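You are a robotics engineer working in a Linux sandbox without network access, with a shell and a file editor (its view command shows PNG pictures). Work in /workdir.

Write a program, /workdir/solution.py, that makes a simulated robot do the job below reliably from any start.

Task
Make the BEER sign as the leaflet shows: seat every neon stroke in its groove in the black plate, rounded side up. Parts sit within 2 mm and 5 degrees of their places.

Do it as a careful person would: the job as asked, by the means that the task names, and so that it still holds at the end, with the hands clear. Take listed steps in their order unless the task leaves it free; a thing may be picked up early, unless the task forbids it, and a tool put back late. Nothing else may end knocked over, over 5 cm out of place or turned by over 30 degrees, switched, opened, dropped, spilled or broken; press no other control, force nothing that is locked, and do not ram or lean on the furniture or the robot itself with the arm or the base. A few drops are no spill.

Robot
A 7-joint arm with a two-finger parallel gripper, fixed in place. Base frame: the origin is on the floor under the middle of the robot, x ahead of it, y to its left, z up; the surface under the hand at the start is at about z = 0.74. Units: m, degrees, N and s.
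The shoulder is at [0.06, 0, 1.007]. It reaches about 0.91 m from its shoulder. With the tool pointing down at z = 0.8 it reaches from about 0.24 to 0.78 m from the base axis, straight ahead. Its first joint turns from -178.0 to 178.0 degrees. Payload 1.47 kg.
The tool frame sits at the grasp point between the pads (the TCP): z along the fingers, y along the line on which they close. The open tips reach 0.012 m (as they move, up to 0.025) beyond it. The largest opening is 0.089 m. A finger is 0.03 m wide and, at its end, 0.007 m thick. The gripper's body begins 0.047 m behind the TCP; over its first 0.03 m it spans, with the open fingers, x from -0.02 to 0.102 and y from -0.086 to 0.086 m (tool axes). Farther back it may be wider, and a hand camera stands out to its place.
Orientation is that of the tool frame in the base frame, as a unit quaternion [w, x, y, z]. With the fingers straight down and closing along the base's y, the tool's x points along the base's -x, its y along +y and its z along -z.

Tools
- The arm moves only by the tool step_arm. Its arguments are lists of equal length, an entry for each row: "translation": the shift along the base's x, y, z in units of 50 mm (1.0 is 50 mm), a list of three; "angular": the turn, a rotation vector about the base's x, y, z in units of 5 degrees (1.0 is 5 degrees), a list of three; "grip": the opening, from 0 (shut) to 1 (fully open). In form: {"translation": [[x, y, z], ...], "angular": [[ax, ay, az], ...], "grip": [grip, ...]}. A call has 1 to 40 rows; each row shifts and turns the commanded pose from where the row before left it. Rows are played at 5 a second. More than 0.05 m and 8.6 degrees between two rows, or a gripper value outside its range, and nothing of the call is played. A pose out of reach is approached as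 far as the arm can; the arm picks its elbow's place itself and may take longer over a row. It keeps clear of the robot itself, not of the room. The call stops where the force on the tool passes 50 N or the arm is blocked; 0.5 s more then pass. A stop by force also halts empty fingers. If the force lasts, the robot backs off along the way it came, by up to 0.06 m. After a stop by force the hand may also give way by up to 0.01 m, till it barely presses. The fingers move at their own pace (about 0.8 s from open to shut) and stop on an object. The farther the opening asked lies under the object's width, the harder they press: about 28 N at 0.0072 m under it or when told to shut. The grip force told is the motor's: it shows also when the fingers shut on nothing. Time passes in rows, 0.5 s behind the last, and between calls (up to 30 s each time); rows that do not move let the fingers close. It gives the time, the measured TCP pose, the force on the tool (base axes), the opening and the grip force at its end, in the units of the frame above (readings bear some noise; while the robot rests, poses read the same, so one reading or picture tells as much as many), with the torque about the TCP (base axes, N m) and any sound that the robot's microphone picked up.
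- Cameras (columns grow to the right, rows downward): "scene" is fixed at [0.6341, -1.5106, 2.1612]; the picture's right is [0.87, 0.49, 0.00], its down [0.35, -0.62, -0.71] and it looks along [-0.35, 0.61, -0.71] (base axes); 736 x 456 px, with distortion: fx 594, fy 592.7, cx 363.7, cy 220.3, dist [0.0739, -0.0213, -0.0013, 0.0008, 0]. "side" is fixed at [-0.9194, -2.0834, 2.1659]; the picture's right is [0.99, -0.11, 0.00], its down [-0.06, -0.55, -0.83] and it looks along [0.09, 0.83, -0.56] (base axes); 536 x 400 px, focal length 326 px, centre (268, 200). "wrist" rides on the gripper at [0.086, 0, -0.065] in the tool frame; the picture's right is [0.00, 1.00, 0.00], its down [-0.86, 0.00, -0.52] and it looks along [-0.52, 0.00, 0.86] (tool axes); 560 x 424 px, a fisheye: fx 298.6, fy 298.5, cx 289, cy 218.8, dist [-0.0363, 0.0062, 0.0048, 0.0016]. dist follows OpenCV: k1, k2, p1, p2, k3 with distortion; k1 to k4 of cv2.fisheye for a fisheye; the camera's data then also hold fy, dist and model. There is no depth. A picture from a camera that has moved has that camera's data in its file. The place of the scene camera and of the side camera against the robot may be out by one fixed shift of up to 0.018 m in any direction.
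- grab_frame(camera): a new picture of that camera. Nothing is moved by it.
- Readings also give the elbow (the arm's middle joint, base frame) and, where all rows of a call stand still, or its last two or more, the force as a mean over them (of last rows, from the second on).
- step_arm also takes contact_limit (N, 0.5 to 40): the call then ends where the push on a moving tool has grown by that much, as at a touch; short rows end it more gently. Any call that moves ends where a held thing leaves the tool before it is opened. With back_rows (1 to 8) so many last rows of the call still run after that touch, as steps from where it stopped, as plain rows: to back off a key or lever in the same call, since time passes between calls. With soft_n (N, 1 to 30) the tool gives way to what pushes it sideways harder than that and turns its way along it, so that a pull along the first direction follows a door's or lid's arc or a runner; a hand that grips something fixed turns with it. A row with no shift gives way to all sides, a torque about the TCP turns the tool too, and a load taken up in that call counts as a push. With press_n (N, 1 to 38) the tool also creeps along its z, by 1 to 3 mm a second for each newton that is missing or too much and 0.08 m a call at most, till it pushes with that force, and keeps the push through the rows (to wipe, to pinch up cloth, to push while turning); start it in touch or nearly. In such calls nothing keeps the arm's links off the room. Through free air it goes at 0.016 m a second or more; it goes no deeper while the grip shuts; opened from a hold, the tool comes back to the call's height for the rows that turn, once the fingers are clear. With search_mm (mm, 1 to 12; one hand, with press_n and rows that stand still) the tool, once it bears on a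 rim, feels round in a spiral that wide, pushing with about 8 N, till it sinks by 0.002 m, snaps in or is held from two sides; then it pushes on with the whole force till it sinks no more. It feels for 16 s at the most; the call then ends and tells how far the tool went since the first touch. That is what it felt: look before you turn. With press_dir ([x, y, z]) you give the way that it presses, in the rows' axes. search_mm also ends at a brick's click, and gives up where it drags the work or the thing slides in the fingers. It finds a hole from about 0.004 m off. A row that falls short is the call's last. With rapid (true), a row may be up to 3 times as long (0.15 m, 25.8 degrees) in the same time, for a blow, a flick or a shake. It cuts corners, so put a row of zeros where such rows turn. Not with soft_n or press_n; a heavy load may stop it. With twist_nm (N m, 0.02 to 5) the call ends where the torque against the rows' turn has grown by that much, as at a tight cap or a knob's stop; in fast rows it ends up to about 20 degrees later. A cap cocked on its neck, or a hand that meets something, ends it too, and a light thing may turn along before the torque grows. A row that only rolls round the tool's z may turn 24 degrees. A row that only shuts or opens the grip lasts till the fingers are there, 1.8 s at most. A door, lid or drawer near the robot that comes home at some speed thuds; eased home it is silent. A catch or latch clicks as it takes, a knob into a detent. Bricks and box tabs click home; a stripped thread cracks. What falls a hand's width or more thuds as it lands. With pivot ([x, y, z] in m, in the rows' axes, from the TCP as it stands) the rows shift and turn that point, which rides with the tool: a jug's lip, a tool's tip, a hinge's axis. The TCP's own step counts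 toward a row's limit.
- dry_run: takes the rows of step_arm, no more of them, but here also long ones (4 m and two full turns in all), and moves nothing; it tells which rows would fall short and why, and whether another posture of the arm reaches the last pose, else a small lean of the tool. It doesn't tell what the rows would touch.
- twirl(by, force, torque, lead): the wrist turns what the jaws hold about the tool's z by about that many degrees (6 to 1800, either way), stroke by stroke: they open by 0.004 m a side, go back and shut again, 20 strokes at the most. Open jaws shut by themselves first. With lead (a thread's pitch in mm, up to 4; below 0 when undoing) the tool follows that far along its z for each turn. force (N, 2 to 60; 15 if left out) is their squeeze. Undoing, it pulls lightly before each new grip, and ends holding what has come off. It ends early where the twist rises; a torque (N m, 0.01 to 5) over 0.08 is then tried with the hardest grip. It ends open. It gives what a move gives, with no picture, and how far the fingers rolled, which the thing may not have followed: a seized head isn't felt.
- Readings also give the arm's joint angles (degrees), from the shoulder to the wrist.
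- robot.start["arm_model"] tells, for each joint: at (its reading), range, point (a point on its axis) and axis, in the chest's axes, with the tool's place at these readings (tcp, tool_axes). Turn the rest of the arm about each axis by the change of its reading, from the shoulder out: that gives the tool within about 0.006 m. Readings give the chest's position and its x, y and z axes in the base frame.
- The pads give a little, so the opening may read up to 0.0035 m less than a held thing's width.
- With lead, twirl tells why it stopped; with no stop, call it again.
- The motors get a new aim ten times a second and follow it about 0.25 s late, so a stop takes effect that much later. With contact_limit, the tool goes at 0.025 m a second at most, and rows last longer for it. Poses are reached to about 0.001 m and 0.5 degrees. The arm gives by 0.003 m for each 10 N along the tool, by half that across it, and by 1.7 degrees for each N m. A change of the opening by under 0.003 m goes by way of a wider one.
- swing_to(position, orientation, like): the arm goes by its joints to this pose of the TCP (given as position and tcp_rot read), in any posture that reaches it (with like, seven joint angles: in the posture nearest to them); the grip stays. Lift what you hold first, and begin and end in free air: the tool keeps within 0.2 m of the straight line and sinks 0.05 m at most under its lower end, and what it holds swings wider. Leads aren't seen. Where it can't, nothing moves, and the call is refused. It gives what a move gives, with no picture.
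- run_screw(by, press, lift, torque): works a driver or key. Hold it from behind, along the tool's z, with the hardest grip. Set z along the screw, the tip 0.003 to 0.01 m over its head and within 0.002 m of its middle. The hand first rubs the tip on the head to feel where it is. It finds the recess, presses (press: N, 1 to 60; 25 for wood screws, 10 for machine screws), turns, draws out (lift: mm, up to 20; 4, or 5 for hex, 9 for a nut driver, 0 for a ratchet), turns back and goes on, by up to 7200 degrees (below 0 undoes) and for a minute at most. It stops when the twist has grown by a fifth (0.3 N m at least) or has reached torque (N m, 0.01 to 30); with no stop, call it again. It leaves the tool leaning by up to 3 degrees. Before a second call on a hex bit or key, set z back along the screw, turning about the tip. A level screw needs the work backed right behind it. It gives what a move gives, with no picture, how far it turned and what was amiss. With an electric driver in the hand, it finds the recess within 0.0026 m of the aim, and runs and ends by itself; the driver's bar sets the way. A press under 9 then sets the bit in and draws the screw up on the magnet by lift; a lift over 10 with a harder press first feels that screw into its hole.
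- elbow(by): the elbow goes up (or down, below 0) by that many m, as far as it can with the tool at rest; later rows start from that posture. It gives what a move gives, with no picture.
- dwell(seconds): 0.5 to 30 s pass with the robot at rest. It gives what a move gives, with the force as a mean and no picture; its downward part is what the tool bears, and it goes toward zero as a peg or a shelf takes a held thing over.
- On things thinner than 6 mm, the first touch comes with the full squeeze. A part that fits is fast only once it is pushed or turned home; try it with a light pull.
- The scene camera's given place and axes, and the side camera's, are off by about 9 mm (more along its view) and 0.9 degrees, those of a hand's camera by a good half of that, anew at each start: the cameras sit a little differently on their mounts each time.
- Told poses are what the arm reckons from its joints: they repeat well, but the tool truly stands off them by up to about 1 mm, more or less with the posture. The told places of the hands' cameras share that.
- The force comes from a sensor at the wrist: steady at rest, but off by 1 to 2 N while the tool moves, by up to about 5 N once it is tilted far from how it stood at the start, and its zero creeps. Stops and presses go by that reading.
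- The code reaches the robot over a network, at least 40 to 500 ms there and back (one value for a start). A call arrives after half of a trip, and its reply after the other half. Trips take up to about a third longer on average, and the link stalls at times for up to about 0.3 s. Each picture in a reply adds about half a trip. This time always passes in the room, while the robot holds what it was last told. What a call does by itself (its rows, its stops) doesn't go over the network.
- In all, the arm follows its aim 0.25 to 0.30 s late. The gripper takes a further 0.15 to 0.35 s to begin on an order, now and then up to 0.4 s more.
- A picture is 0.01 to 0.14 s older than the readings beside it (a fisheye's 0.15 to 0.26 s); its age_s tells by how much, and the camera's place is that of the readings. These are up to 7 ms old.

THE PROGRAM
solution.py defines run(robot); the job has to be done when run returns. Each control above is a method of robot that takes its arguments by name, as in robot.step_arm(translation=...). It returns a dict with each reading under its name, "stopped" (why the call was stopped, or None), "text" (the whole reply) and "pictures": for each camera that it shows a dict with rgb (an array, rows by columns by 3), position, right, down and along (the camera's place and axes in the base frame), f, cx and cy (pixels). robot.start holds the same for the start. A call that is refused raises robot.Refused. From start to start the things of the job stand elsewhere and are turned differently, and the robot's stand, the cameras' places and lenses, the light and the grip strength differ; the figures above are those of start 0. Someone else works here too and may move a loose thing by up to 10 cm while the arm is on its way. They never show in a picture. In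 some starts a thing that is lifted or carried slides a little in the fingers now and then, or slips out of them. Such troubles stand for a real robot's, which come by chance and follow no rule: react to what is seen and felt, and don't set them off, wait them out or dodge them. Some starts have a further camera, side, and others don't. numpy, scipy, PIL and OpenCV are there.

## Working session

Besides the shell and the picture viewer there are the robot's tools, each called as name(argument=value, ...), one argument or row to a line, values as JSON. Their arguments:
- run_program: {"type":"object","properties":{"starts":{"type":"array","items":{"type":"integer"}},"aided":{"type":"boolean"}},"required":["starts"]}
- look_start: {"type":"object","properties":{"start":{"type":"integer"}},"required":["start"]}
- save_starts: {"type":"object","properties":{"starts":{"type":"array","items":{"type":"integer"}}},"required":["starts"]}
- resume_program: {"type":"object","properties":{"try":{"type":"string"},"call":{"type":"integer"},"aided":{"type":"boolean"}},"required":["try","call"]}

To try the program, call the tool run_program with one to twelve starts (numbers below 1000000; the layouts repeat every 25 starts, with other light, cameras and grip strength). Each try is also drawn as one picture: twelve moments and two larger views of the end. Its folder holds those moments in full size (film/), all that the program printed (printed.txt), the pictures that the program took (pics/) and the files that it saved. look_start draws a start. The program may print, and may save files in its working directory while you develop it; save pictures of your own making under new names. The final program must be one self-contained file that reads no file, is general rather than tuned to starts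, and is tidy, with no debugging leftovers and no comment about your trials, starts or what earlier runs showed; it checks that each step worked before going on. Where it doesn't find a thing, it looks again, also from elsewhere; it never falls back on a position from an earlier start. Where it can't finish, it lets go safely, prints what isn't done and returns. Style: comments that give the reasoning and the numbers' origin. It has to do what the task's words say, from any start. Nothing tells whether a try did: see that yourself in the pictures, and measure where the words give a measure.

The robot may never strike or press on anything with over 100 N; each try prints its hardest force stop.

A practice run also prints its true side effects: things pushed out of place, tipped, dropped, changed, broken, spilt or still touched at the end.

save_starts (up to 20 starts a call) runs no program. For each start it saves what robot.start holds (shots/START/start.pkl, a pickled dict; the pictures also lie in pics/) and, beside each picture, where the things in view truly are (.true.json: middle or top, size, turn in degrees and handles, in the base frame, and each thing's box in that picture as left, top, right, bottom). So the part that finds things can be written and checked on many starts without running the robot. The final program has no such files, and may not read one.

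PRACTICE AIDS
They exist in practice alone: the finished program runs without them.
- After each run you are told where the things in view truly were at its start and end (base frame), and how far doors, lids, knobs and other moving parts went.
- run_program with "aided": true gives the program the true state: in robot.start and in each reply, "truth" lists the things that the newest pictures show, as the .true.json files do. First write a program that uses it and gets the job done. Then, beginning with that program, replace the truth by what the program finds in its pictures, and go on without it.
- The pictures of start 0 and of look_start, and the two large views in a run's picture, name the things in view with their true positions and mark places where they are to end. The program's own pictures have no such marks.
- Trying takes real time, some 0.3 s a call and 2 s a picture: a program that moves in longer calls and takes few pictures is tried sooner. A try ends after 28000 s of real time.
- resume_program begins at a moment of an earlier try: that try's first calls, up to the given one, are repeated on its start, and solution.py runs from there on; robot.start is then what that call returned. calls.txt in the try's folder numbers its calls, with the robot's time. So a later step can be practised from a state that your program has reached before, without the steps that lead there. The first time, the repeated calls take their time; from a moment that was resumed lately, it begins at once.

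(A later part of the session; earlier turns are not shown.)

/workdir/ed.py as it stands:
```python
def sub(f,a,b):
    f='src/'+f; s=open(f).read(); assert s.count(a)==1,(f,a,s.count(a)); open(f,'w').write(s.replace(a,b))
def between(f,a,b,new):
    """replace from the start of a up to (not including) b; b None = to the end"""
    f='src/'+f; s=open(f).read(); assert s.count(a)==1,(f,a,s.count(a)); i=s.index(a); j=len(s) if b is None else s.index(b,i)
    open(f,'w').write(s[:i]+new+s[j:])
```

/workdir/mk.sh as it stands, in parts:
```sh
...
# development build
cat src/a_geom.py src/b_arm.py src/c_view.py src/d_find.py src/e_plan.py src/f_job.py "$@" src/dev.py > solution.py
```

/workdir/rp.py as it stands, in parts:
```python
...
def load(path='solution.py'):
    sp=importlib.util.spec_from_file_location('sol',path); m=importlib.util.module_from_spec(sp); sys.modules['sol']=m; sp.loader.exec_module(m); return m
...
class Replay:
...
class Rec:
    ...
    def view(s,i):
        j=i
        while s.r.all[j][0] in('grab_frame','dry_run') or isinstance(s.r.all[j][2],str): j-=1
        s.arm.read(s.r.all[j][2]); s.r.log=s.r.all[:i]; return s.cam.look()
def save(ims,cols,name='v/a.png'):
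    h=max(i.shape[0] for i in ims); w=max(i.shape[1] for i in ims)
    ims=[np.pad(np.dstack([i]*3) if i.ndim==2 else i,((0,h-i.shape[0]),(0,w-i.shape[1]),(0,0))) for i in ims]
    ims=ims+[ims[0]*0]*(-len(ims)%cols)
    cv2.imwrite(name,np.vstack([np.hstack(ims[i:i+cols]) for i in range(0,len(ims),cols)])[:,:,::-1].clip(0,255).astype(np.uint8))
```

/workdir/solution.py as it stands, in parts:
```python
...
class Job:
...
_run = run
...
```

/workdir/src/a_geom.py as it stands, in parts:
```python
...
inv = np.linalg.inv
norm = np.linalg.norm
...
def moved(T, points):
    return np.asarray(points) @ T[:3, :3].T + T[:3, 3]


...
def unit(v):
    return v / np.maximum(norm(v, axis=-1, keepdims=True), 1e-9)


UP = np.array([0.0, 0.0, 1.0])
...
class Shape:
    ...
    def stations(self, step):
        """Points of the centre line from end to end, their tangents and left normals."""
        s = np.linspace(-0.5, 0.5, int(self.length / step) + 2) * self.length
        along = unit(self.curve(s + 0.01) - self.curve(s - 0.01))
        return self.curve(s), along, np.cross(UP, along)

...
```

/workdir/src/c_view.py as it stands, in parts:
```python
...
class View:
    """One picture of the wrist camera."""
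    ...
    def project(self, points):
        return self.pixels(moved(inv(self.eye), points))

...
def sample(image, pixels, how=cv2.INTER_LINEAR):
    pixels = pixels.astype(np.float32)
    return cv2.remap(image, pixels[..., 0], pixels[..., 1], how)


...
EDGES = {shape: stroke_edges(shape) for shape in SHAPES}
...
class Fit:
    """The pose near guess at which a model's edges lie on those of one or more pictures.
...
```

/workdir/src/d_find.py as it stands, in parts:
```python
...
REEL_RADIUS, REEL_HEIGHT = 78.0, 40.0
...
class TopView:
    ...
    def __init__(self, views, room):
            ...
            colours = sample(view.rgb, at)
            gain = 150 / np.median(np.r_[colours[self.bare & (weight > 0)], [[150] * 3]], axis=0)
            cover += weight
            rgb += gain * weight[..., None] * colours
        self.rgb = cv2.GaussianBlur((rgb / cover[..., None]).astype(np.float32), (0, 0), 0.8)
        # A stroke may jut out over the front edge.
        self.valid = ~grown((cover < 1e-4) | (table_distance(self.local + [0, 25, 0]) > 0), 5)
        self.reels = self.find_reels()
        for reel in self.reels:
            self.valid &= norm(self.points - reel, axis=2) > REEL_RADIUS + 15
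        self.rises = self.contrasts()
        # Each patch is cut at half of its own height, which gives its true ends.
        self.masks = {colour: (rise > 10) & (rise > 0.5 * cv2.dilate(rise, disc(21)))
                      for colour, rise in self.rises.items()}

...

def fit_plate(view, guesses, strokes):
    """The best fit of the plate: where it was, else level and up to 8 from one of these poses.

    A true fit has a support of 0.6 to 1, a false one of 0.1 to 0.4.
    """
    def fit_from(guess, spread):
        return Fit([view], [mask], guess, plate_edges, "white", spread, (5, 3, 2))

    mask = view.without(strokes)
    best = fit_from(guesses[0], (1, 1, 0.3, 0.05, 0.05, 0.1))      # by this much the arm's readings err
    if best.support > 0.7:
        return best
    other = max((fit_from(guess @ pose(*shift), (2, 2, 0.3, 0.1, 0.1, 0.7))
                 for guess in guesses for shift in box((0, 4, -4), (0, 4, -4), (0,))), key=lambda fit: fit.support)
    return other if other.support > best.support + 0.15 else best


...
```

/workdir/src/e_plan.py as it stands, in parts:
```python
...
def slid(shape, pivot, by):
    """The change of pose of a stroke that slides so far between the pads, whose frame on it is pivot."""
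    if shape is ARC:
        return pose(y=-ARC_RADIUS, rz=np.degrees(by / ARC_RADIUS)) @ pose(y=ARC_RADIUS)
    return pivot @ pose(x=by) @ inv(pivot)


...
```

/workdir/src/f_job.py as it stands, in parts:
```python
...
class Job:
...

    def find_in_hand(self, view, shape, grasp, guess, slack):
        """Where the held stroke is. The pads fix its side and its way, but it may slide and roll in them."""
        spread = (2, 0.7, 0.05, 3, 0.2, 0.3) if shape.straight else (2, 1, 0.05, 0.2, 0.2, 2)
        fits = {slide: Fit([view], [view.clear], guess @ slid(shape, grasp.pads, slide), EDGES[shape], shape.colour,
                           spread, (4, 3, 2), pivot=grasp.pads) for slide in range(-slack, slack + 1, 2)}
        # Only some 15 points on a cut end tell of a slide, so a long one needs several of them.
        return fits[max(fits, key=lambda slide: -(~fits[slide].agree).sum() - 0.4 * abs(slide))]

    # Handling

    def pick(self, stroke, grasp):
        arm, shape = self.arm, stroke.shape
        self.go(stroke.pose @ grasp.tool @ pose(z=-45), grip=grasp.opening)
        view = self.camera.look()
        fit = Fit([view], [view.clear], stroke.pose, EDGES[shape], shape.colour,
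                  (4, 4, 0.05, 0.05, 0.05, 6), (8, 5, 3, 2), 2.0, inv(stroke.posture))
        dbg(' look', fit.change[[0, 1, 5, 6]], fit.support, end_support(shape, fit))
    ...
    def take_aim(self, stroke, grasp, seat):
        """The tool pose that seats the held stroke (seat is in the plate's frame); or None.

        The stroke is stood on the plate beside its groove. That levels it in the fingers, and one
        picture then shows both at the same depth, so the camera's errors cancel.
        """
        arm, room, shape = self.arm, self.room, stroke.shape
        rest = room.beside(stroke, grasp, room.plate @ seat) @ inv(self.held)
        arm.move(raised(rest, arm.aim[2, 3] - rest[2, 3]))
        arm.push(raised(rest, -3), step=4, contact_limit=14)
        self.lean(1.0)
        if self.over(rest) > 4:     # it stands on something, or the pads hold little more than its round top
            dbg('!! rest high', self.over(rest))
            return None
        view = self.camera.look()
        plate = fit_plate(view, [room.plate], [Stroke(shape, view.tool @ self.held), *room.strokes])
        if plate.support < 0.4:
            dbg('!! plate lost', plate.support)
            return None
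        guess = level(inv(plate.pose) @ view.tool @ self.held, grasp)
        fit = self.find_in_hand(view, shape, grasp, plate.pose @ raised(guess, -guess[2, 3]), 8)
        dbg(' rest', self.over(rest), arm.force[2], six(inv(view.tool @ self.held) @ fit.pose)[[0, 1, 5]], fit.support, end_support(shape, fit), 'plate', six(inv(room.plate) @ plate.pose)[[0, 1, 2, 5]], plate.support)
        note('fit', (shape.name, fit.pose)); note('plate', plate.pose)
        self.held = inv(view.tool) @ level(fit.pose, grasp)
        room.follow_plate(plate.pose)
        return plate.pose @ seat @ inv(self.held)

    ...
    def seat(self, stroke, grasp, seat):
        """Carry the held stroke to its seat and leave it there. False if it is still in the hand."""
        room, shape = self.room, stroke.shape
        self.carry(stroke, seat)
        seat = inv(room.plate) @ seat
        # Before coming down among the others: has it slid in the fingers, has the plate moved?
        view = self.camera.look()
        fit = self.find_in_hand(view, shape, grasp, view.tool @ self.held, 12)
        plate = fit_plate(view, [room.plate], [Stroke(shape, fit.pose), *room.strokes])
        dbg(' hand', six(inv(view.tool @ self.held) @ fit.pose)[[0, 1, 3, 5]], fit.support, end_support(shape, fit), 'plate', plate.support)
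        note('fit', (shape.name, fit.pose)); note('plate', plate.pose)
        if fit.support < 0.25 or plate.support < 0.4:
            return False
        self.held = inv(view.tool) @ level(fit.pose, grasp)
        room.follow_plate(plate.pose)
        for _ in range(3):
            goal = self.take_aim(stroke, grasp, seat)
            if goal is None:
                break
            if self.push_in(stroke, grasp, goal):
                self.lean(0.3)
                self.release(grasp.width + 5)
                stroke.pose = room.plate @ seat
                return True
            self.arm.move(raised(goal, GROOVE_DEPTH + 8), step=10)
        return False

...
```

View /workdir/v/a.png

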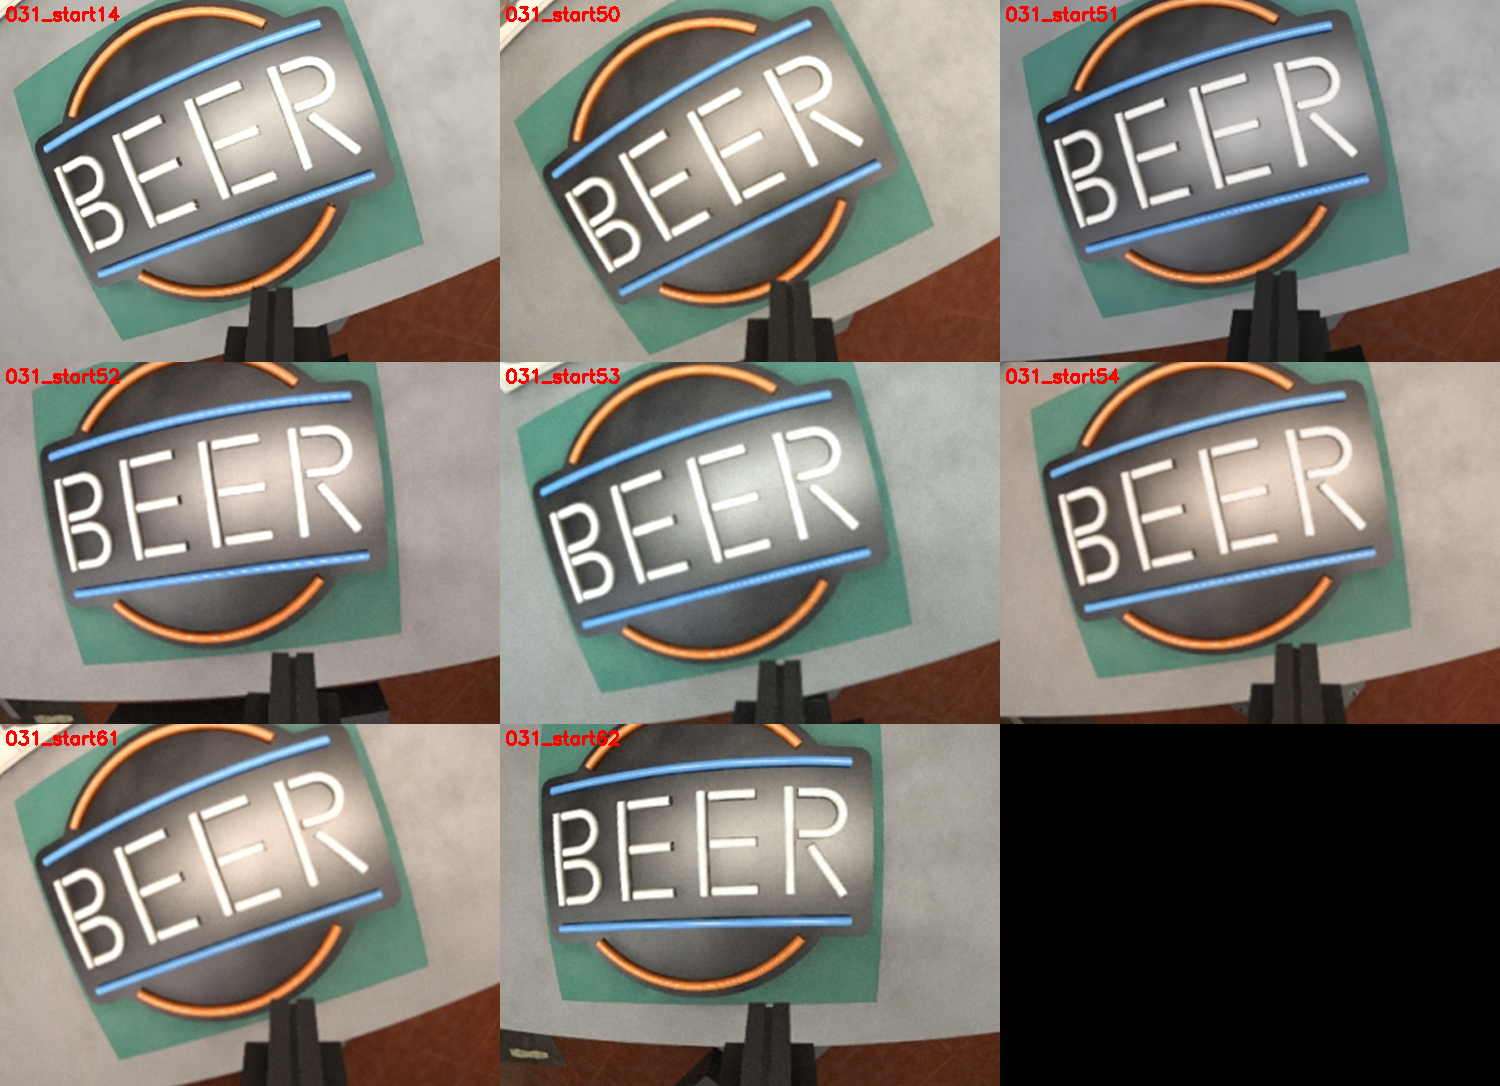

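```bash
cd /workdir && echo 14; ./lg 031_start14 300 372 | cut -c1-170; ./lg 031_start14 580 625 | cut -c1-170;  echo 50; ./lg 031_start50 96 150 | cut -c1-170; ./lg 031_start50 468 610 | cut -c1-170
```

```text
14
[302] press [-0.39]
[302] bottom bar of the first E takes bar at [408 -148 8] cost 0.0 lean [0 0] w 8.0
[304] look [0.79 -0.18 -0.01 -0.15] 0.97 0.85
[307] grip 8.0 8.0 [0.23 0.04 0.17 -0.3 -0.02 -0.09]
 [309] stopped in row 23: the held thing left the tool; the commanded pose is now the measured one
[309] SETBACK the stroke slipped out of the fingers
[313] plate 0.88 [-0.05 0.02 0.11 -0.01 0 -0.02]
[315] leaflet 38.22 [-91.31 248.8 0 0.02 -0.08 2]
[333] found [('bar', 33, 1.01), ('bar', 23, 1.01), ('bar', 0, -0.21), ('bar', 0, -0.06), ('bar', 39, 0.87), ('bar', 40, 0.83), ('bar', 30, 0.81), ('bar', 31, 0.75), ('bar
[339] inspect bar [(0.7, 90), (0.65, 90), (0.65, -90), (0.61, -80), (0.6, -80), (0.59, -80)]
[339] at [396.96 -152.81 756.5] lying axis [0 1 0.01] 0.9 0.91 None
[345] inspect line [(0.92, 0), (0.52, 90), (0.49, -90), (0.41, -90), (0.4, -90), (0.39, 90)]
[345] at [431.42 -277.06 748.08] axis [1 0.04 -0] 1.0 1.0 None
[345] survey 11 missing []
[345] bottom bar of the first E takes bar at [83 -63 17] cost 11.5 lean [0 0] w 38.5
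[347] look [0.17 -0.18 -0.79 -0.15] 0.96 1.0
[350] grip 38.4 38.5 [0.34 0.15 -0.28 0.08 0.11 -0.21]
[352] aside [24.76 200 4]
[361] inspect bar [(0.61, -90), (0.41, 90), (0.35, 0), (0.32, 0), (0.23, 90)]
[361] at [659.63 -94.16 744.08] lying axis [-0.71 -0.71 0] 0.76 0.76 None
[361] bottom bar of the first E takes bar at [300 -97 8] cost 0.0 lean [0 0] w 8.0
[363] look [0.11 -0.25 0.43 -0.22] 0.98 1.0
[366] grip 8.0 8.0 [0.23 0.2 -0.51 -0.2 -0.02 -0.03]
[369] hand [-0.49 0.2 0.16 0.04] 0.83 0.5 plate 0.95
[580] press [-0.09]
[580] lower orange arc takes arc at [-416 6 8] cost 0.53 lean [0 0] w 8.8
[582] look [-0.05 -0.97 -0.6 0.98] 0.72 0.86
[585] grip 9.3 8.8 [0.13 0.08 -0.14 0.27 -0.1 0.21]
 [587] stopped in row 10: the held thing left the tool; the commanded pose is now the measured one
[587] SETBACK the stroke slipped out of the fingers
[591] plate 0.86 [-0.23 -0.04 -0.12 -0.01 0 0.02]
[593] leaflet 37.61 [-91.31 248.8 0 0.02 -0.08 2]
[611] found [('arc', 70, 1.07), ('arc', 2, -0.61)]
[617] inspect arc [(0.58, 0)]
[617] at [442.61 259.99 748.08] axis [0.91 0.41 0] 0.87 0.9 None
[617] survey 11 missing []
[617] lower orange arc takes arc at [-330 -16 8] cost 1.47 lean [0 -0] w 8.8
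[619] look [-0.09 0.28 -0.95 0.86] 0.71 1.0
[622] grip 9.3 8.8 [-0.02 -0.29 0.19 -0.35 0.07 0.23]
[625] hand [0.13 0.3 0.02 0.08] 0.92 1.0 plate 0.83
50
[96] press [-0.48]
[96] upright of the second E takes upright at [-333 -160 8] cost 0.0 lean [0 0] w 8.0
[98] look [1.75 1.55 -1.75 0.13] 0.98 1.0
[101] grip 8.0 8.0 [0.03 0.17 -0.42 -0.05 -0.39 0.39]
 [103] stopped in row 9: the held thing left the tool; the commanded pose is now the measured one
[103] SETBACK the stroke slipped out of the fingers
[107] plate 0.81 [-0.36 0.07 -0.26 0.01 0.01 0.02]
[109] leaflet 39.08 [-69.05 241.58 0 0.12 0 2]
[127] found [('upright', 80, 0.98), ('upright', 3, -0.59), ('upright', 0, -0.74)]
[133] inspect upright [(0.6, 0), (0.33, -90), (0.32, 90), (0.3, 90), (0.14, 0), (0.13, 90)]
[133] at [322.14 162.49 747.78] axis [0.25 0.97 -0] 0.69 0.7 None
[133] survey 11 missing []
[133] upright of the second E takes upright at [-282 -136 8] cost 0.0 lean [0 0] w 8.0
[135] look [-0.22 -0.03 -0.39 -0.03] 0.99 0.92
[138] grip 8.0 8.0 [0.7 0.21 -0.24 -0.16 0.02 -0.24]
[140] aside [-247.62 -112.02 8]
[148] feel upright -0.57 -3.7 6.5
[150] upright of the second E takes upright at [-248 -112 8] cost 0.0 lean [0 -0] w 8.0
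[470] press [-0.34]
[470] upper blue line takes line at [-194 43 8] cost 0.0 lean [0 0] w 8.0
[472] look [0.73 -0.34 0.11 0.1] 1.0 1.0
[475] grip 8.0 8.0 [0.03 -0.26 0.24 0.12 0.35 -0.04]
[476] SETBACK the stroke slipped out of the fingers
[480] plate 0.84 [0.06 -0.04 -0.25 0.01 0 0.02]
[482] leaflet 39.1 [-69.05 241.58 0 0.12 0 2]
[500] found [('line', 62, 1.07)]
[506] inspect line [(0.61, 0), (0.6, 0), (0.47, -90), (0.43, -90), (0.42, 90), (0.36, 90)]
[506] at [504.19 75.46 747.78] axis [1 0.02 -0] 0.9 0.99 None
[506] survey 11 missing []
[506] upper blue line takes line at [-195 46 8] cost 0.5 lean [0 0] w 8.0
[508] look [0.78 0.18 -0.08 0.11] 1.0 1.0
[511] grip 8.0 8.0 [0.14 0.38 0.16 0.11 0.23 0.01]
[513] aside [-198.09 31.98 8]
[521] feel line -0.17 -3.9 6.8
[523] upper blue line takes line at [-198 32 8] cost 0.5 lean [0 -0] w 8.0
[525] look [0.19 -0.42 0.02 0.13] 1.0 0.83
[528] grip 8.0 8.0 [0.04 -0.11 0.17 -0.46 -0.12 -0.08]
[531] hand [2.35 -0.31 0.21 0.03] 0.98 0.67 plate 0.74
[535] rest 0.2 1.5 [-0.11 -0.03 -0.02] 1.0 1.0 plate [0.12 -0.3 0.16 -0.06] 0.79
[539] push [-0.6 -0.1 0.1] 2.5 [0 -1 2]
[540] home [-0.6 0.2 -0.4] 1.2 [-3 0 8]
[546] press [4.91]
[546] SETBACK the stroke is not down in its groove
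[550] plate 0.72 [-0.23 0.17 -0.22 -0.01 -0.01 0.03]
[552] leaflet 39.06 [-69.05 241.58 0 0.12 0 2]
[564] !! wound up [11.8, -36.9, -52.8, 139.1, -39.0, 55.2, 29.9]
[572] found [('line', 59, 1.08)]
[578] inspect line [(0.71, 0), (0.7, 0), (0.54, -40), (0.52, -50), (0.51, 10), (0.5, 0)]
[578] at [527.83 -116.19 758] axis [0 -1 -0.01] 0.94 0.94 None
[578] survey 11 missing []
[578] upper blue line takes line at [-3 69 18] cost 0.0 lean [1 0] w 8.0
[580] look [0.35 0.53 -0.08 0.04] 1.0 1.0
[583] grip 8.0 8.0 [0.11 0.66 0.29 0 0.16 0.27]
[585] aside [0 175.98 8]
[594] feel line 0.13 -3.2 6.1
[596] upper blue line takes line at [0 176 8] cost 0.0 lean [0 -0] w 8.0
[598] look [1.19 0.53 0.16 0.2] 1.0 1.0
[601] grip 8.0 8.0 [-0.47 0.37 -0.12 0.24 -0.08 -0.22]
[604] hand [0.29 0.33 -0.19 0.05] 1.0 1.0 plate 0.75
[608] rest -0.01 2.5 [-0.03 -0.15 -0.08] 1.0 1.0 plate [0.16 -0.32 0.18 0] 0.83
```

```bash
cd /workdir && echo 53; ./lg 031_start53 148 215 | cut -c1-170; ./lg 031_start53 358 430 | cut -c1-170;  echo 61; ./lg 031_start61 372 425 | cut -c1-170; echo 62; ./lg 031_start62 492 540 | cut -c1-170
```

```text
53
[150] press [-0.51]
[150] upper bow of the B takes bow at [-258 80 8] cost 0.0 lean [0 -0] w 43.0
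[152] look [-0.66 -0.25 3.68 -0.13] 0.85 0.82
[154] SETBACK the fingers met something
[158] plate 0.75 [-0.08 0 -0.14 -0.01 0 0.05]
[160] leaflet 28.97 [33.16 189.82 0 -0.13 0.09 -3.5]
[178] found [('line', 62, 1.06), ('bow', 78, 0.99), ('bow', 22, 0.4)]
[184] inspect bow [(0.4, 0), (0.13, 0)]
[184] at [540.68 238.13 748.43] axis [-0.94 0.35 -0] 0.61 0.6 None
[190] inspect line [(0.56, 0), (0.5, -80), (0.49, -70), (0.49, -80), (0.48, 60), (0.47, 60)]
[190] at [534.93 198.47 748.43] axis [1 -0.06 0] 0.77 0.89 None
[190] survey 11 missing []
[190] upper bow of the B takes bow at [352 105 8] cost 0.0 lean [0 -0] w 43.0
[192] look [0.7 0.59 -0.9 0.2] 0.74 0.78
[195] grip 42.9 43.0 [0.58 0.17 0.47 0.2 0.17 -0.23]
[198] hand [-0.03 -0.23 0.01 0.17] 0.7 0.09 plate 0.93
[202] rest 1.05 3.7 [-0.82 -0.15 -0.21] 0.89 0.55 plate [-0.03 0 0.26 -0.01] 0.95
[206] push [0.2 -0.2 -0.2] 1.9 [-1 1 1]
[207] home [0 -0.3 -0.3] -0.0 [-3 0 8]
[213] press [0.08]
[360] press [-0.14]
[360] bottom bar of the first E takes bar at [393 -8 8] cost 0.0 lean [0 -0] w 8.0
[362] look [0.08 -0.26 -3.94 0.03] 0.92 0.62
[365] grip 8.1 8.0 [-0.18 -0.77 -0.56 -0.11 0.24 -0.11]
[368] hand [-14.16 -0.51 1.6 0.05] 0.72 0.42 plate 0.93
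[371] !! rest high 4.3
[373] aside [198.11 8.02 8]
[376] SETBACK the stroke did not go in
[380] plate 0.8 [-0.32 0.01 -0.25 -0.01 0 0.04]
[382] leaflet 29.47 [37.15 189.57 0 -0.13 0.09 -3.5]
[396] !! wound up [8.7, -15.8, -59.4, 128.1, -20.0, 46.3, 14.6]
[402] found [('bar', 75, 0.95), ('bar', 27, 0.46)]
[408] inspect bar [(0.43, 0), (0.29, -90), (0.28, 90), (0.27, 90), (0.17, 0), (0.13, 0)]
[408] at [480.21 -223.85 748.43] axis [0.87 -0.5 -0] 0.67 0.67 None
[408] survey 11 missing []
[408] bottom bar of the first E takes bar at [246 119 8] cost 0.0 lean [0 -0] w 8.0
[410] look [-0.42 0 0.47 -0.06] 0.92 0.62
[413] grip 8.1 8.0 [0.24 0.04 -0.13 -0.04 0.16 0.09]
[416] hand [0.09 0.22 0.41 -0.01] 0.6 0.17 plate 0.94
[420] rest 0.53 3.2 [0.18 -0.18 0] 0.96 0.94 plate [-0.38 0.43 0.31 0.01] 0.93
[425] push [0.3 -0.7 -0.7] 1.3 [0 0 -0]
[426] home [0.2 -0.1 0] -0.0 [-3 -1 8]
61
[377] press [-0.33]
[377] SETBACK the fingers have no room at the stroke
[381] plate 0.82 [0.12 0.32 0.06 0.01 0 0.02]
[383] leaflet 28.25 [-42.67 194.37 0 0.06 0.05 -0.5]
[401] found [('bar', 33, 1.0), ('bar', 17, 0.6), ('bar', 13, 0.24), ('bar', 33, 0.83), ('bar', 27, 0.8), ('bar', 39, 0.76), ('bar', 23, 0.58), ('bar', 20, 0.55), ('bar', 
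[407] inspect bar [(0.54, 0), (0.27, -90), (0.25, 90), (0.18, 90), (0.15, 0), (0.14, 0)]
[407] at [614.04 22.23 747.52] axis [0.6 0.8 -0] 0.72 0.73 None
[407] survey 11 missing []
[407] bottom bar of the second E takes bar at [298 -62 8] cost 0.0 lean [0 0] w 8.0
[409] look [0.21 -0.48 0.21 -0.01] 1.0 1.0
[412] grip 8.0 8.0 [-0.21 0.56 0.41 0 0 0.11]
[414] aside [247.63 -40.01 8]
[422] feel bar -0.55 -3.6 6.7
[424] bottom bar of the second E takes bar at [248 -40 8] cost 0.0 lean [0 -0] w 8.0
62
[492] look [0.3 -0.7 0.89 0.93] 0.68 0.71
[495] grip 9.0 8.8 [0.35 -0.05 0.69 0.07 0.07 0.09]
[498] hand [0.03 0.06 0.01 -0.39] 0.99 1.0 plate 0.83
 [500] stopped in row 2: the held thing left the tool; the commanded pose is now the measured one
[500] SETBACK the stroke slipped out of the fingers
[504] plate 0.71 [0.2 -0.13 -0.39 -0.01 0 -0]
[506] leaflet 38.42 [54.13 254.48 0 0.1 0.04 0.5]
[524] found [('arc', 74, 1.07)]
[530] inspect arc [(0.66, 0), (0.65, 0), (0.64, 0), (0.59, 0), (0.46, 0), (0.28, 0)]
[530] at [253.03 295.67 759.43] axis [-0.71 0.71 0] 0.81 0.8 None
[530] survey 11 missing []
[530] lower orange arc takes arc at [0 -121 20] cost 0.53 lean [0 0] w 8.8
[532] look [0.17 -0.05 -0.98 0.89] 0.83 1.0
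[535] grip 9.3 8.8 [-0.35 -0.38 0.34 -0.06 0.15 -0.04]
[538] hand [0.01 0.26 0.02 -0.66] 0.92 1.0 plate 0.79
```

```bash
cd /workdir && cat show.py | head -50; ./lg 031_start61 0 46 | cut -c1-400
```

```text
from rp import *
# show.py run cols zoom crop|- ids...
S=load(); R=Rec(S,sys.argv[1]); crop=None if sys.argv[4]=='-' else eval(sys.argv[4])
save([R.drawn(R.ids[int(i)] if int(i)<0 else int(i),float(sys.argv[3]),crop) for i in sys.argv[5:]],int(sys.argv[2]))
[15] cal [445.04 275.46 752 -0.07 -0.02 -44.6] 0.89 [-1.86 2.1 8 -0.08 0.38 0.26] [-0.61 0.32 0.32 0.05]
[21] felt [-0.47 -0.47]
[25] leaflet 28.47 [-42.67 194.37 0 0.06 0.05 -0.5]
[31] !! wound up [24.2, -18.3, 62.4, 128.5, 23.6, 46.8, -17.3]
[45] found [('bar', 16, 0.52)]
[45] survey 11 missing []
[45] upright of the B takes upright at [-290 -140 8] cost 0.0 lean [0 0] w 8.0
bottom bar of the second E: the fingers have no room at the stroke; looking again
All 18 strokes are seated.
```

View /workdir/runs/031_start61/top45.png

```text
The path /workdir/runs/031_start61/top45.png does not exist. Please provide a valid path.
```

```bash
cd /workdir && ls runs/031_start61 runs/031_start53; cat t20.py; python3 - <<'E'
import pickle,numpy as np
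N=pickle.load(open('runs/031_start61/notes.pkl','rb'))
st=[n for n in N if n[1]=='state'][0][2]
for n,p,s in st[4]: print(n,p[:3,3].round(),(np.linalg.inv(st[1])@p)[:2,3].round())
E
```

```text
runs/031_start53:
calls.txt
film
film.png
notes.pkl
pics
printed.txt
rec.pkl
solution.py
top179.png
top403.png
top46.png

runs/031_start61:
calls.txt
film
film.png
notes.pkl
pics
printed.txt
rec.pkl
solution.py
top402.png
top46.png
import os
from rp import *
S=load()
def state(R,call):
    job=type('J',(),{})(); job.camera=R.cam
    S.restore(job,[n for n in R.notes if n[1]=='state' and n[0]<=call][-1][2]); return job.room
def top(R,call):
    room=state(R,call); ids=[i for i in R.ids if i<=call][-11:]
    views=[R.view(i) for i in ids]
    return room,views,S.TopView(views,room)
if __name__=='__main__':
    R=Rec(S,sys.argv[1]); ims=[]
    for call in map(int,sys.argv[2:]):
        room,views,T=top(R,call)
        room.loose=[s for s in room.loose if T.shows(s)]
        missing=[g.shape for g in S.GROOVES]
        for s in room.strokes: missing.remove(s.shape)
        new=[s for _,s in T.new_strokes(missing,room.strokes)]
        print(call,[m.name for m in missing],[(s.shape.name,S.moved(S.inv(room.table),s.middle).round()) for s in new])
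        im=T.rgb*0.5; im[T.masks['white']]+=(120,120,120); im[T.covered(room.strokes)]*=(0.3,0.3,1); im[T.covered(new)]*=(1,.2,.2)
        ims.append(im[::-1][250:640,330:900])
    save(ims,3)
bow [301. 687. 739.] [-392.  192.]
bow [354. 561. 739.] [-266.  139.]
bar [710. 163. 740.] [268. 106.]
upright [ 61. 627. 739.] [-520.  -19.]
arc [159. 542. 739.] [-390.  -11.]
upright [140. 379. 739.] [-290. -140.]
leg [615. -97. 740.] [ 382. -146.]
upright [232. 414. 739.] [-249.  -51.]
upright [ 77. 593. 739.] [-485.  -32.]
bar [555. 128. 740.] [182. -28.]
bow [754. 208. 740.] [267. 170.]
bar [676. -32. 740.] [380. -57.]
bar [771.  68. 740.] [378.  81.]
bar [459. 848. 739.] [-392.  418.]
arc [793. -21. 740.] [456.  33.]
bar [682. 102. 740.] [290.  43.]
line [317. 423. 739.] [-195.   15.]
line [601. 141. 740.] [205.  14.]
```

View /workdir/runs/031_start61/top46.png

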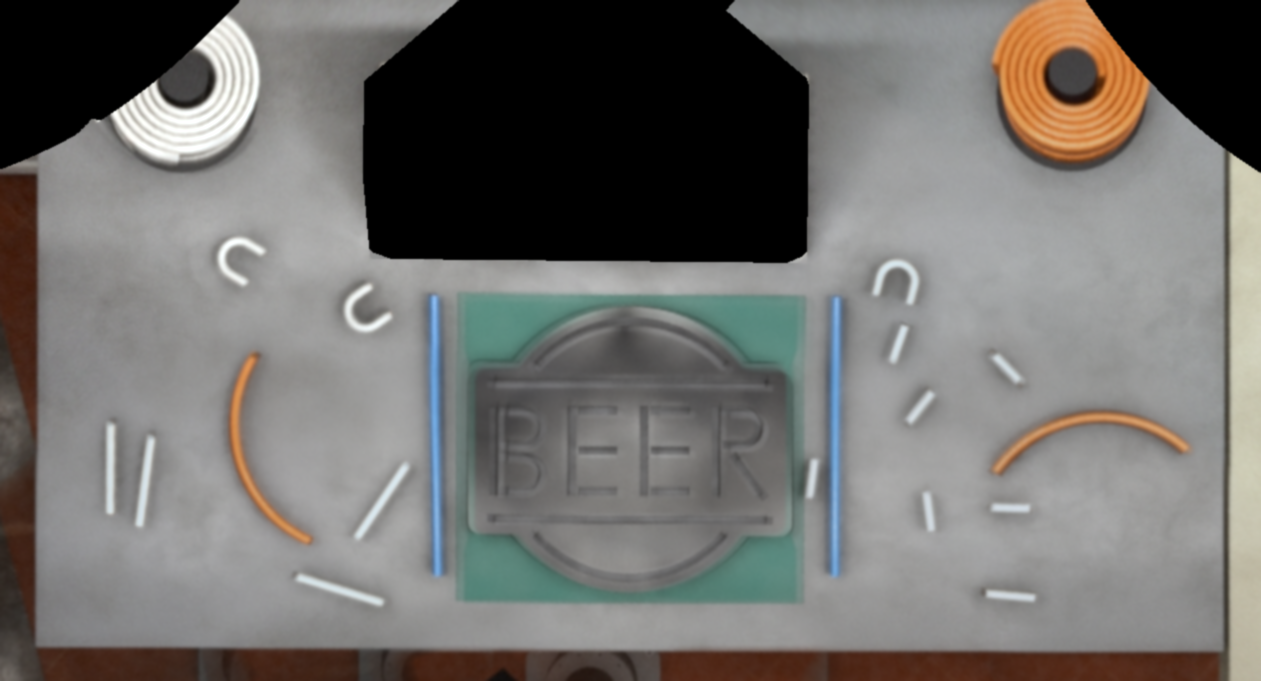

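```bash
cd /workdir && cat t21.py; python3 - <<'E'
import pickle,numpy as np,glob
for f in sorted(glob.glob('runs/0[1-3]*/notes.pkl')):
    N=pickle.load(open(f,'rb'))
    st=[n for n in N if n[1]=='state']
    if st and ('018' in f or '031' in f or '019' in f or '024' in f):
        st=st[0][2]; I=np.linalg.inv(st[1]); print(f[5:17],[(I[:3,:3]@r+I[:3,3])[:2].round() for r in st[3]], max((I@p)[1,3] for n,p,s in st[4]).round())
E
python3 show.py 031_start53 2 2.5 "(170,120,410,360)" 368 416
```

```text
"""first survey of recorded runs, with the present code"""
from rp import *
import collections
S=load()
for run in sys.argv[1:]:
    R=Rec(S,run); call=[int(l[1:l.index(']')]) for l in open(f'runs/{run}/printed.txt') if '] survey' in l][0]
    room=S.Room(R.plate); views=[R.view(i) for i in R.ids[7:] if i<=call][:11]
    room.leaflet=S.spot_leaflet(views[1],room.table)[1]
    S.dbg=lambda *a: print('  ',*a)
    T=S.TopView(views,room); missing=[g.shape for g in S.GROOVES]; new=T.new_strokes(missing,[]); ms=[]
    for m,s in new[:21]:
        if s.shape in missing: missing.remove(s.shape); ms.append(m)
    print(run,len(new),'missing',[m.name for m in missing],'worst match',round(min(ms),2), 'first18',sorted(collections.Counter(s.shape.name for _,s in new[:18]).values()))
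018_start10/ [array([-446.,  345.]), array([440., 358.])] 232.0
018_start31/ [array([-448.,  348.]), array([440., 357.])] 222.0
018_start5/n [array([-445.,  345.]), array([437., 353.])] 191.0
018_start7/n [array([-448.,  352.]), array([440., 356.])] 249.0
018_start8/n [array([-447.,  344.]), array([436., 354.])] 276.0
018_start9/n [array([-445.,  348.]), array([437., 351.])] 310.0
019_start11/ [array([-444.,  347.]), array([441., 355.])] 191.0
019_start12/ [array([-449.,  348.]), array([437., 353.])] 214.0
024_start13/ [array([-449.,  344.]), array([436., 355.])] 167.0
031_start14/ [array([-446.,  346.]), array([437., 353.])] 216.0
031_start50/ [array([-444.,  346.]), array([440., 354.])] 247.0
031_start51/ [array([-445.,  346.]), array([438., 351.])] 267.0
031_start52/ [array([-445.,  346.]), array([437., 353.])] 201.0
031_start53/ [array([-445.,  346.]), array([438., 352.])] 222.0
031_start54/ [array([-447.,  349.]), array([439., 355.])] 217.0
031_start61/ [array([-445.,  335.]), array([442., 353.])] 418.0
031_start62/ [array([-449.,  347.]), array([435., 355.])] 215.0
```

View /workdir/v/a.png

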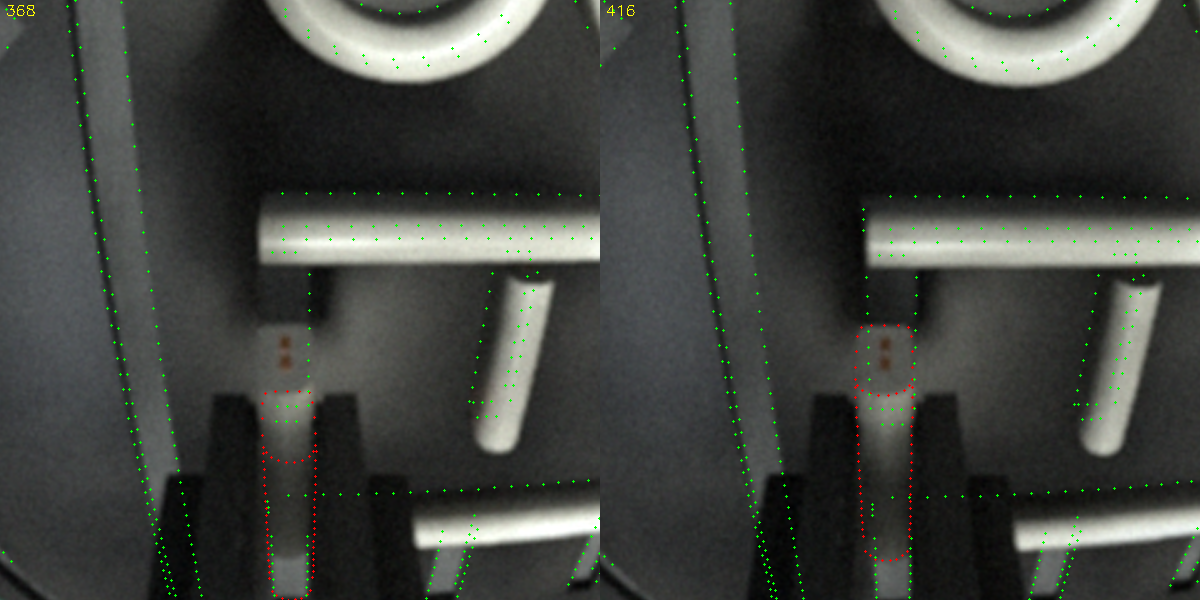

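```bash
cd /workdir && cat rp.py
```

```text
"""offline replay helpers"""
import pickle,cv2,numpy as np,sys,importlib.util
np.set_printoptions(precision=2,suppress=True,linewidth=200)
def load(path='solution.py'):
    sp=importlib.util.spec_from_file_location('sol',path); m=importlib.util.module_from_spec(sp); sys.modules['sol']=m; sp.loader.exec_module(m); return m
def fat(x):
    x=dict(x); x['pictures']={c:{**p,'rgb':cv2.imdecode(p['rgb'],1)} for c,p in x.get('pictures',{}).items()}; return x
class End(BaseException): pass
class Replay:
    class Refused(Exception): pass
    def __init__(s,d,stop=None):
        s.all=pickle.load(open(f'runs/{d}/rec.pkl','rb')); s.start=fat(s.all[0][2]); s.log=s.all[:1]; s.stop=stop or len(s.all)
    def __getattr__(s,n):
        def f(**k):
            i=len(s.log)
            if i>=min(s.stop,len(s.all)): raise End()
            if s.all[i][0]!=n: print('diverged at',i,n,s.all[i][0]); raise End()
            s.log.append(s.all[i])
            if isinstance(s.all[i][2],str): raise s.Refused(s.all[i][2])
            return fat(s.all[i][2])
        return f
class Rec:
    """calibrated access to the pictures of a run"""
    def __init__(s,S,d,ncal=7):
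        import os
        s.S=S; s.r=Replay(d); S._R=s.r; s.arm=S.Arm(s.r); s.cam=S.Camera(s.arm); s.ids=[i for i,l in enumerate(s.r.all) if l[0]=='grab_frame']
        s.notes=pickle.load(open(f'runs/{d}/notes.pkl','rb')) if os.path.exists(f'runs/{d}/notes.pkl') else [(0,'cal',pickle.load(open(f'runs/{d}/cal.pkl','rb')))]
        s.plate,s.cam.mount,s.cam.lens,old=[n[2] for n in s.notes if n[1]=='cal'][-1]
        vs=[s.view(i) for i in s.ids[:9]]
        s.fix=S.pose(*np.median(s.cam.shifts,0)) if old is not None else np.eye(4); s.plate=s.fix@s.plate
    def drawn(s,i,zoom=1,crop=None):
        S=s.S; v=s.view(i); im=cv2.resize(np.asarray(v.picture['rgb']),None,fx=zoom,fy=zoom,interpolation=cv2.INTER_CUBIC)
        for j,k,x in s.notes:
            if (j==i and k in('fit','plate')) or (k=='fit3' and 0<=j-i<=5):
                m,T=(S.plate_edges,x) if k=='plate' else (S.EDGES[[h for h in S.SHAPES if h.name==x[0]][0]],x[1])
                q=v.project(S.moved(T,m((S.inv(T)@v.eye)[:3,3])[0]))
                for a,b in ((q+.5)*zoom-.5).round().astype(int): cv2.circle(im,(a,b),int(zoom>2),(255,0,0) if k!='plate' else (0,255,0),-1)
        if crop: im=im[int(crop[1]*zoom):int(crop[3]*zoom),int(crop[0]*zoom):int(crop[2]*zoom)].copy()
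        cv2.putText(im,str(i),(5,15),0,.5,(255,255,0)); return im
    def view(s,i):
        j=i
        while s.r.all[j][0] in('grab_frame','dry_run') or isinstance(s.r.all[j][2],str): j-=1
        s.arm.read(s.r.all[j][2]); s.r.log=s.r.all[:i]; return s.cam.look()
def save(ims,cols,name='v/a.png'):
    h=max(i.shape[0] for i in ims); w=max(i.shape[1] for i in ims)
    ims=[np.pad(np.dstack([i]*3) if i.ndim==2 else i,((0,h-i.shape[0]),(0,w-i.shape[1]),(0,0))) for i in ims]
    ims=ims+[ims[0]*0]*(-len(ims)%cols)
    cv2.imwrite(name,np.vstack([np.hstack(ims[i:i+cols]) for i in range(0,len(ims),cols)])[:,:,::-1].clip(0,255).astype(np.uint8))
```

```bash
cd /workdir && cat > t27.py <<'E'
"""collect the in-hand looks of recorded runs"""
from rp import *
import os,time
run=sys.argv[1]; S=load(f'runs/{run}/solution.py'); r=Replay(run); S._R=r; S.dbg=lambda *a:None; cv2.imwrite=lambda *a:None
out=[]; old=S.Job.find_in_hand
def f(self,view,shape,grasp,guess,slack):
    fit=old(self,view,shape,grasp,guess,slack)
    out.append(dict(run=run,call=len(r.log)-1,pic=view.picture,told=view.told,tool=view.tool,opening=view.opening,mount=self.camera.mount,lens=self.camera.lens,shape=shape.name,pads=grasp.pads,guess=guess,slack=slack,pose=fit.pose))
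    return fit
S.Job.find_in_hand=f; t=time.time()
try: S._run(r)
except End: print('ended',len(r.log))
print(run,len(out),time.time()-t); pickle.dump(out,open(f'/tmp/hand_{run}.pkl','wb'))
E
(for s in 14 50 51 52; do python3 t27.py 031_start$s | tail -1; done) & (for s in 53 54 61 62; do python3 t27.py 031_start$s | tail -1; done); wait
```

```text
031_start14 36 39.8622190952301
031_start53 37 42.70476770401001
031_start54 36 18.7369167804718
031_start50 38 31.206941604614258
031_start51 36 13.892247200012207
031_start61 37 23.50227165222168
031_start52 36 14.708867073059082
031_start62 37 19.98382830619812
```

```bash
cd /workdir && cat > hd.py <<'E'
from rp import *
import glob,types
def data(S):
    for f in sorted(glob.glob('/tmp/hand_*.pkl')):
        for d in pickle.load(open(f,'rb')):
            d=types.SimpleNamespace(**d)
            cam=types.SimpleNamespace(mount=d.mount,lens=d.lens,arm=types.SimpleNamespace(opening=d.opening))
            d.view=S.View(cam,d.pic,d.told,d.tool); d.shape=[h for h in S.SHAPES if h.name==d.shape][0]; yield d
E
cat > t28.py <<'E'
from hd import *
S=load(); acc={}
for d in data(S):
    c,a,l=d.shape.stations(2.0); eye=(S.inv(d.pose)@d.view.eye)[:3,3]
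    for e,o in ((0,-a[0]),(-1,a[-1])):
        cos=S.unit(eye-c[e]-[0,0,6])@o
        if cos>0.15:
            y,z=np.meshgrid(np.arange(-6,6.01,.1),np.arange(18,-2.01,-.1))
            P=c[e]+y[...,None]*l[e]+z[...,None]*S.UP
            im=S.sample(d.view.rgb,d.view.project(S.moved(d.pose,P)),cv2.INTER_CUBIC)
            acc.setdefault((d.shape.name,round(cos,1)),[]).append(im)
ims=[]
for k,v in sorted(acc.items()):
    im=np.median(v,0); red=np.log(im[...,0]+10)-np.log(im[...,2]+10); p=red[:,55:66].mean(1)
    print(k,len(v),p[::10][::-1][2:16].round(2)); im=(im*1.3).copy(); cv2.putText(im,f'{k[0]} {k[1]}',(2,12),0,.4,(255,255,0)); ims.append(im)
save(ims,10)
E
python3 t28.py
```

```text
('bar', np.float64(0.5)) 2 [0.21 0.21 0.26 0.45 0.78 0.76 0.57 0.47 0.57 0.8  0.64 0.43 0.26 0.21]
('bar', np.float64(0.6)) 95 [0.13 0.12 0.17 0.29 0.5  0.48 0.3  0.25 0.44 0.62 0.45 0.23 0.13 0.11]
('bar', np.float64(0.7)) 1 [0.07 0.06 0.06 0.08 0.07 0.06 0.05 0.05 0.06 0.06 0.06 0.06 0.05 0.05]
('bow', np.float64(0.6)) 12 [0.14 0.11 0.15 0.26 0.38 0.62 0.36 0.23 0.54 0.69 0.52 0.21 0.14 0.14]
('bow', np.float64(0.7)) 12 [0.06 0.08 0.13 0.3  0.6  0.57 0.34 0.21 0.53 0.62 0.43 0.21 0.12 0.1 ]
('leg', np.float64(0.5)) 2 [0.2  0.22 0.32 0.53 0.72 0.67 0.52 0.51 0.67 0.74 0.55 0.32 0.24 0.22]
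('leg', np.float64(0.6)) 14 [0.21 0.19 0.23 0.39 0.61 0.62 0.45 0.39 0.62 0.77 0.65 0.29 0.21 0.19]
('upright', np.float64(0.3)) 2 [0.21 0.24 0.28 0.36 0.43 0.41 0.38 0.43 0.54 0.55 0.45 0.36 0.3  0.26]
('upright', np.float64(0.4)) 43 [0.15 0.21 0.24 0.31 0.49 0.42 0.3  0.3  0.44 0.58 0.35 0.27 0.21 0.19]
('upright', np.float64(0.5)) 19 [0.05 0.08 0.13 0.26 0.43 0.47 0.25 0.24 0.44 0.61 0.41 0.24 0.18 0.16]
```

View /workdir/v/a.png

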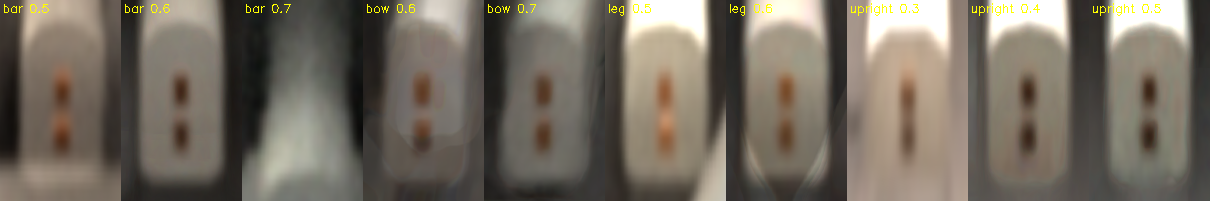

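```bash
cd /workdir && cat > /tmp/e.py <<'E'
from ed import *
sub('d_find.py','''        for reel in self.reels:
            self.valid &= norm(self.points - reel, axis=2) > REEL_RADIUS + 15
''','''        for reel in self.reels:     # its strip looks like strokes, and nothing behind it is in reach
            x, y, _ = np.moveaxis(self.local - moved(inv(room.table), reel), 2, 0)
            self.valid &= np.hypot(x, np.minimum(y, 0)) > REEL_RADIUS + 15
''')
sub('d_find.py','''def fit_plate(view, guesses, strokes):''','''def copper_shows(view, shape, place):
    """From 0 to 1: whether a cut end has its two contacts, 4.4 and 9 up and some 30 % redder."""
    centre, _, left = shape.stations(2.0)
    points = [[centre[end] + y * left[end] + z * UP for y in (0, -2.5, 2.5)]
              for end in (0, -1) for z in (4.4, 9.0)]
    rgb = sample(view.rgb, view.project(moved(place, points))) + 10
    red = np.log(rgb[..., 0] / rgb[..., 2])
    return np.clip((red[:, 0] - red[:, 1:].max(1)).reshape(2, 2).min(1).max() / 0.15, 0, 1)


def fit_in_hand(view, shape, grasp, guess, slack):
    """Where a held stroke is. The pads fix its side and its way, but it may slide and roll in them."""
    spread = (2, 0.7, 0.05, 3, 0.2, 0.3) if shape.straight else (2, 1, 0.05, 0.2, 0.2, 2)
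    scores = {}
    for slide in range(-slack, slack + 1, 2):
        fit = Fit([view], [view.clear], guess @ slid(shape, grasp.pads, slide), EDGES[shape],
                  shape.colour, spread, (4, 3, 2), pivot=grasp.pads)
        # Only some 15 points on a cut end tell of a slide, so a long one needs several of them.
        # A white stroke's grey end may be lost in the plate's sheen; its contacts are not.
        scores[fit] = (10 * (shape.colour == "white") * copper_shows(view, shape, fit.pose)
                       - (~fit.agree).sum() - 0.4 * abs(slide))
    return max(scores, key=scores.get)


def fit_plate(view, guesses, strokes):''')
between('f_job.py','    def find_in_hand(','    # Handling','')
sub('f_job.py','self.find_in_hand(view, shape, grasp, plate.pose','fit_in_hand(view, shape, grasp, plate.pose')
sub('f_job.py','self.find_in_hand(view, shape, grasp, view.tool','fit_in_hand(view, shape, grasp, view.tool')
E
cat ed.py; PYTHONPATH=. python3 /tmp/e.py; ./mk.sh; grep -n -B4 -A3 '# Handling' src/f_job.py
cat > t29.py <<'E'
from hd import *
import collections
S=load(); cop=S.copper_shows; rng=np.random.default_rng(0); st=collections.defaultdict(list)
for d in data(S):
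    g=types.SimpleNamespace(pads=d.pads)
    def x(p): return (S.inv(d.pads)@S.inv(d.guess)@p@d.pads)[0,3]
    S.copper_shows=cop; f=S.fit_in_hand(d.view,d.shape,g,d.guess,d.slack); x0=x(f.pose)
    if abs(x0-x(d.pose))>0.3 or abs(x0)>1.2: print(d.run,d.call,d.shape.name,d.slack,round(x(d.pose),2),'->',round(x0,2),round(cop(d.view,d.shape,f.pose),2))
    for s in (rng.uniform(-4,4),rng.uniform(-d.slack,d.slack)):
        for k,c in (('old',lambda *a:0),('new',cop)):
            S.copper_shows=c
            st[d.shape.name,d.slack,k].append(abs(x(S.fit_in_hand(d.view,d.shape,g,d.guess@S.slid(d.shape,d.pads,x0+s),d.slack).pose)-x0))
for k,v in sorted(st.items()): v=np.array(v); print(k,len(v),(v>0.5).sum(),(v>2).sum())
E
time python3 t29.py
```

```text
def sub(f,a,b):
    f='src/'+f; s=open(f).read(); assert s.count(a)==1,(f,a,s.count(a)); open(f,'w').write(s.replace(a,b))
def between(f,a,b,new):
    """replace from the start of a up to (not including) b; b None = to the end"""
    f='src/'+f; s=open(f).read(); assert s.count(a)==1,(f,a,s.count(a)); i=s.index(a); j=len(s) if b is None else s.index(b,i)
    open(f,'w').write(s[:i]+new+s[j:])
192-                room.loose.append(stroke)
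193-        self.surveys += 1
194-        dbg('survey', len(views), 'missing', [s.name for s in missing])
195-
196:    # Handling
197-
198-    def pick(self, stroke, grasp):
199-        arm, shape = self.arm, stroke.shape
031_start14 214 bow 12 4.44 -> 4.44 0.0
031_start14 218 bow 8 -5.04 -> -5.04 1.0
031_start50 432 bar 12 1.21 -> 1.21 1.0
031_start50 531 line 12 2.35 -> 2.35 0.0
031_start53 368 bar 12 -14.16 -> -0.66 1.0
031_start61 282 bar 12 -1.63 -> -1.63 1.0
031_start61 286 bar 8 -2.43 -> -0.17 1.0
031_start61 296 bar 8 2.18 -> 2.18 1.0
031_start62 255 leg 12 1.58 -> 1.58 1.0
031_start62 259 leg 8 -1.54 -> -1.54 1.0
('arc', 8, 'new') 32 0 0
('arc', 8, 'old') 32 0 0
('arc', 12, 'new') 34 0 0
('arc', 12, 'old') 34 0 0
('bar', 8, 'new') 98 0 0
('bar', 8, 'old') 98 1 0
('bar', 12, 'new') 98 1 1
('bar', 12, 'old') 98 7 7
('bow', 8, 'new') 48 0 0
('bow', 8, 'old') 48 0 0
('bow', 12, 'new') 48 0 0
('bow', 12, 'old') 48 0 0
('leg', 8, 'new') 16 0 0
('leg', 8, 'old') 16 0 0
('leg', 12, 'new') 16 0 0
('leg', 12, 'old') 16 0 0
('line', 8, 'new') 34 0 0
('line', 8, 'old') 34 0 0
('line', 12, 'new') 34 0 0
('line', 12, 'old') 34 0 0
('upright', 8, 'new') 64 0 0
('upright', 8, 'old') 64 0 0
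('upright', 12, 'new') 64 0 0
('upright', 12, 'old') 64 0 0
real	1m34.020s
user	1m33.911s
sys	0m0.252s
```

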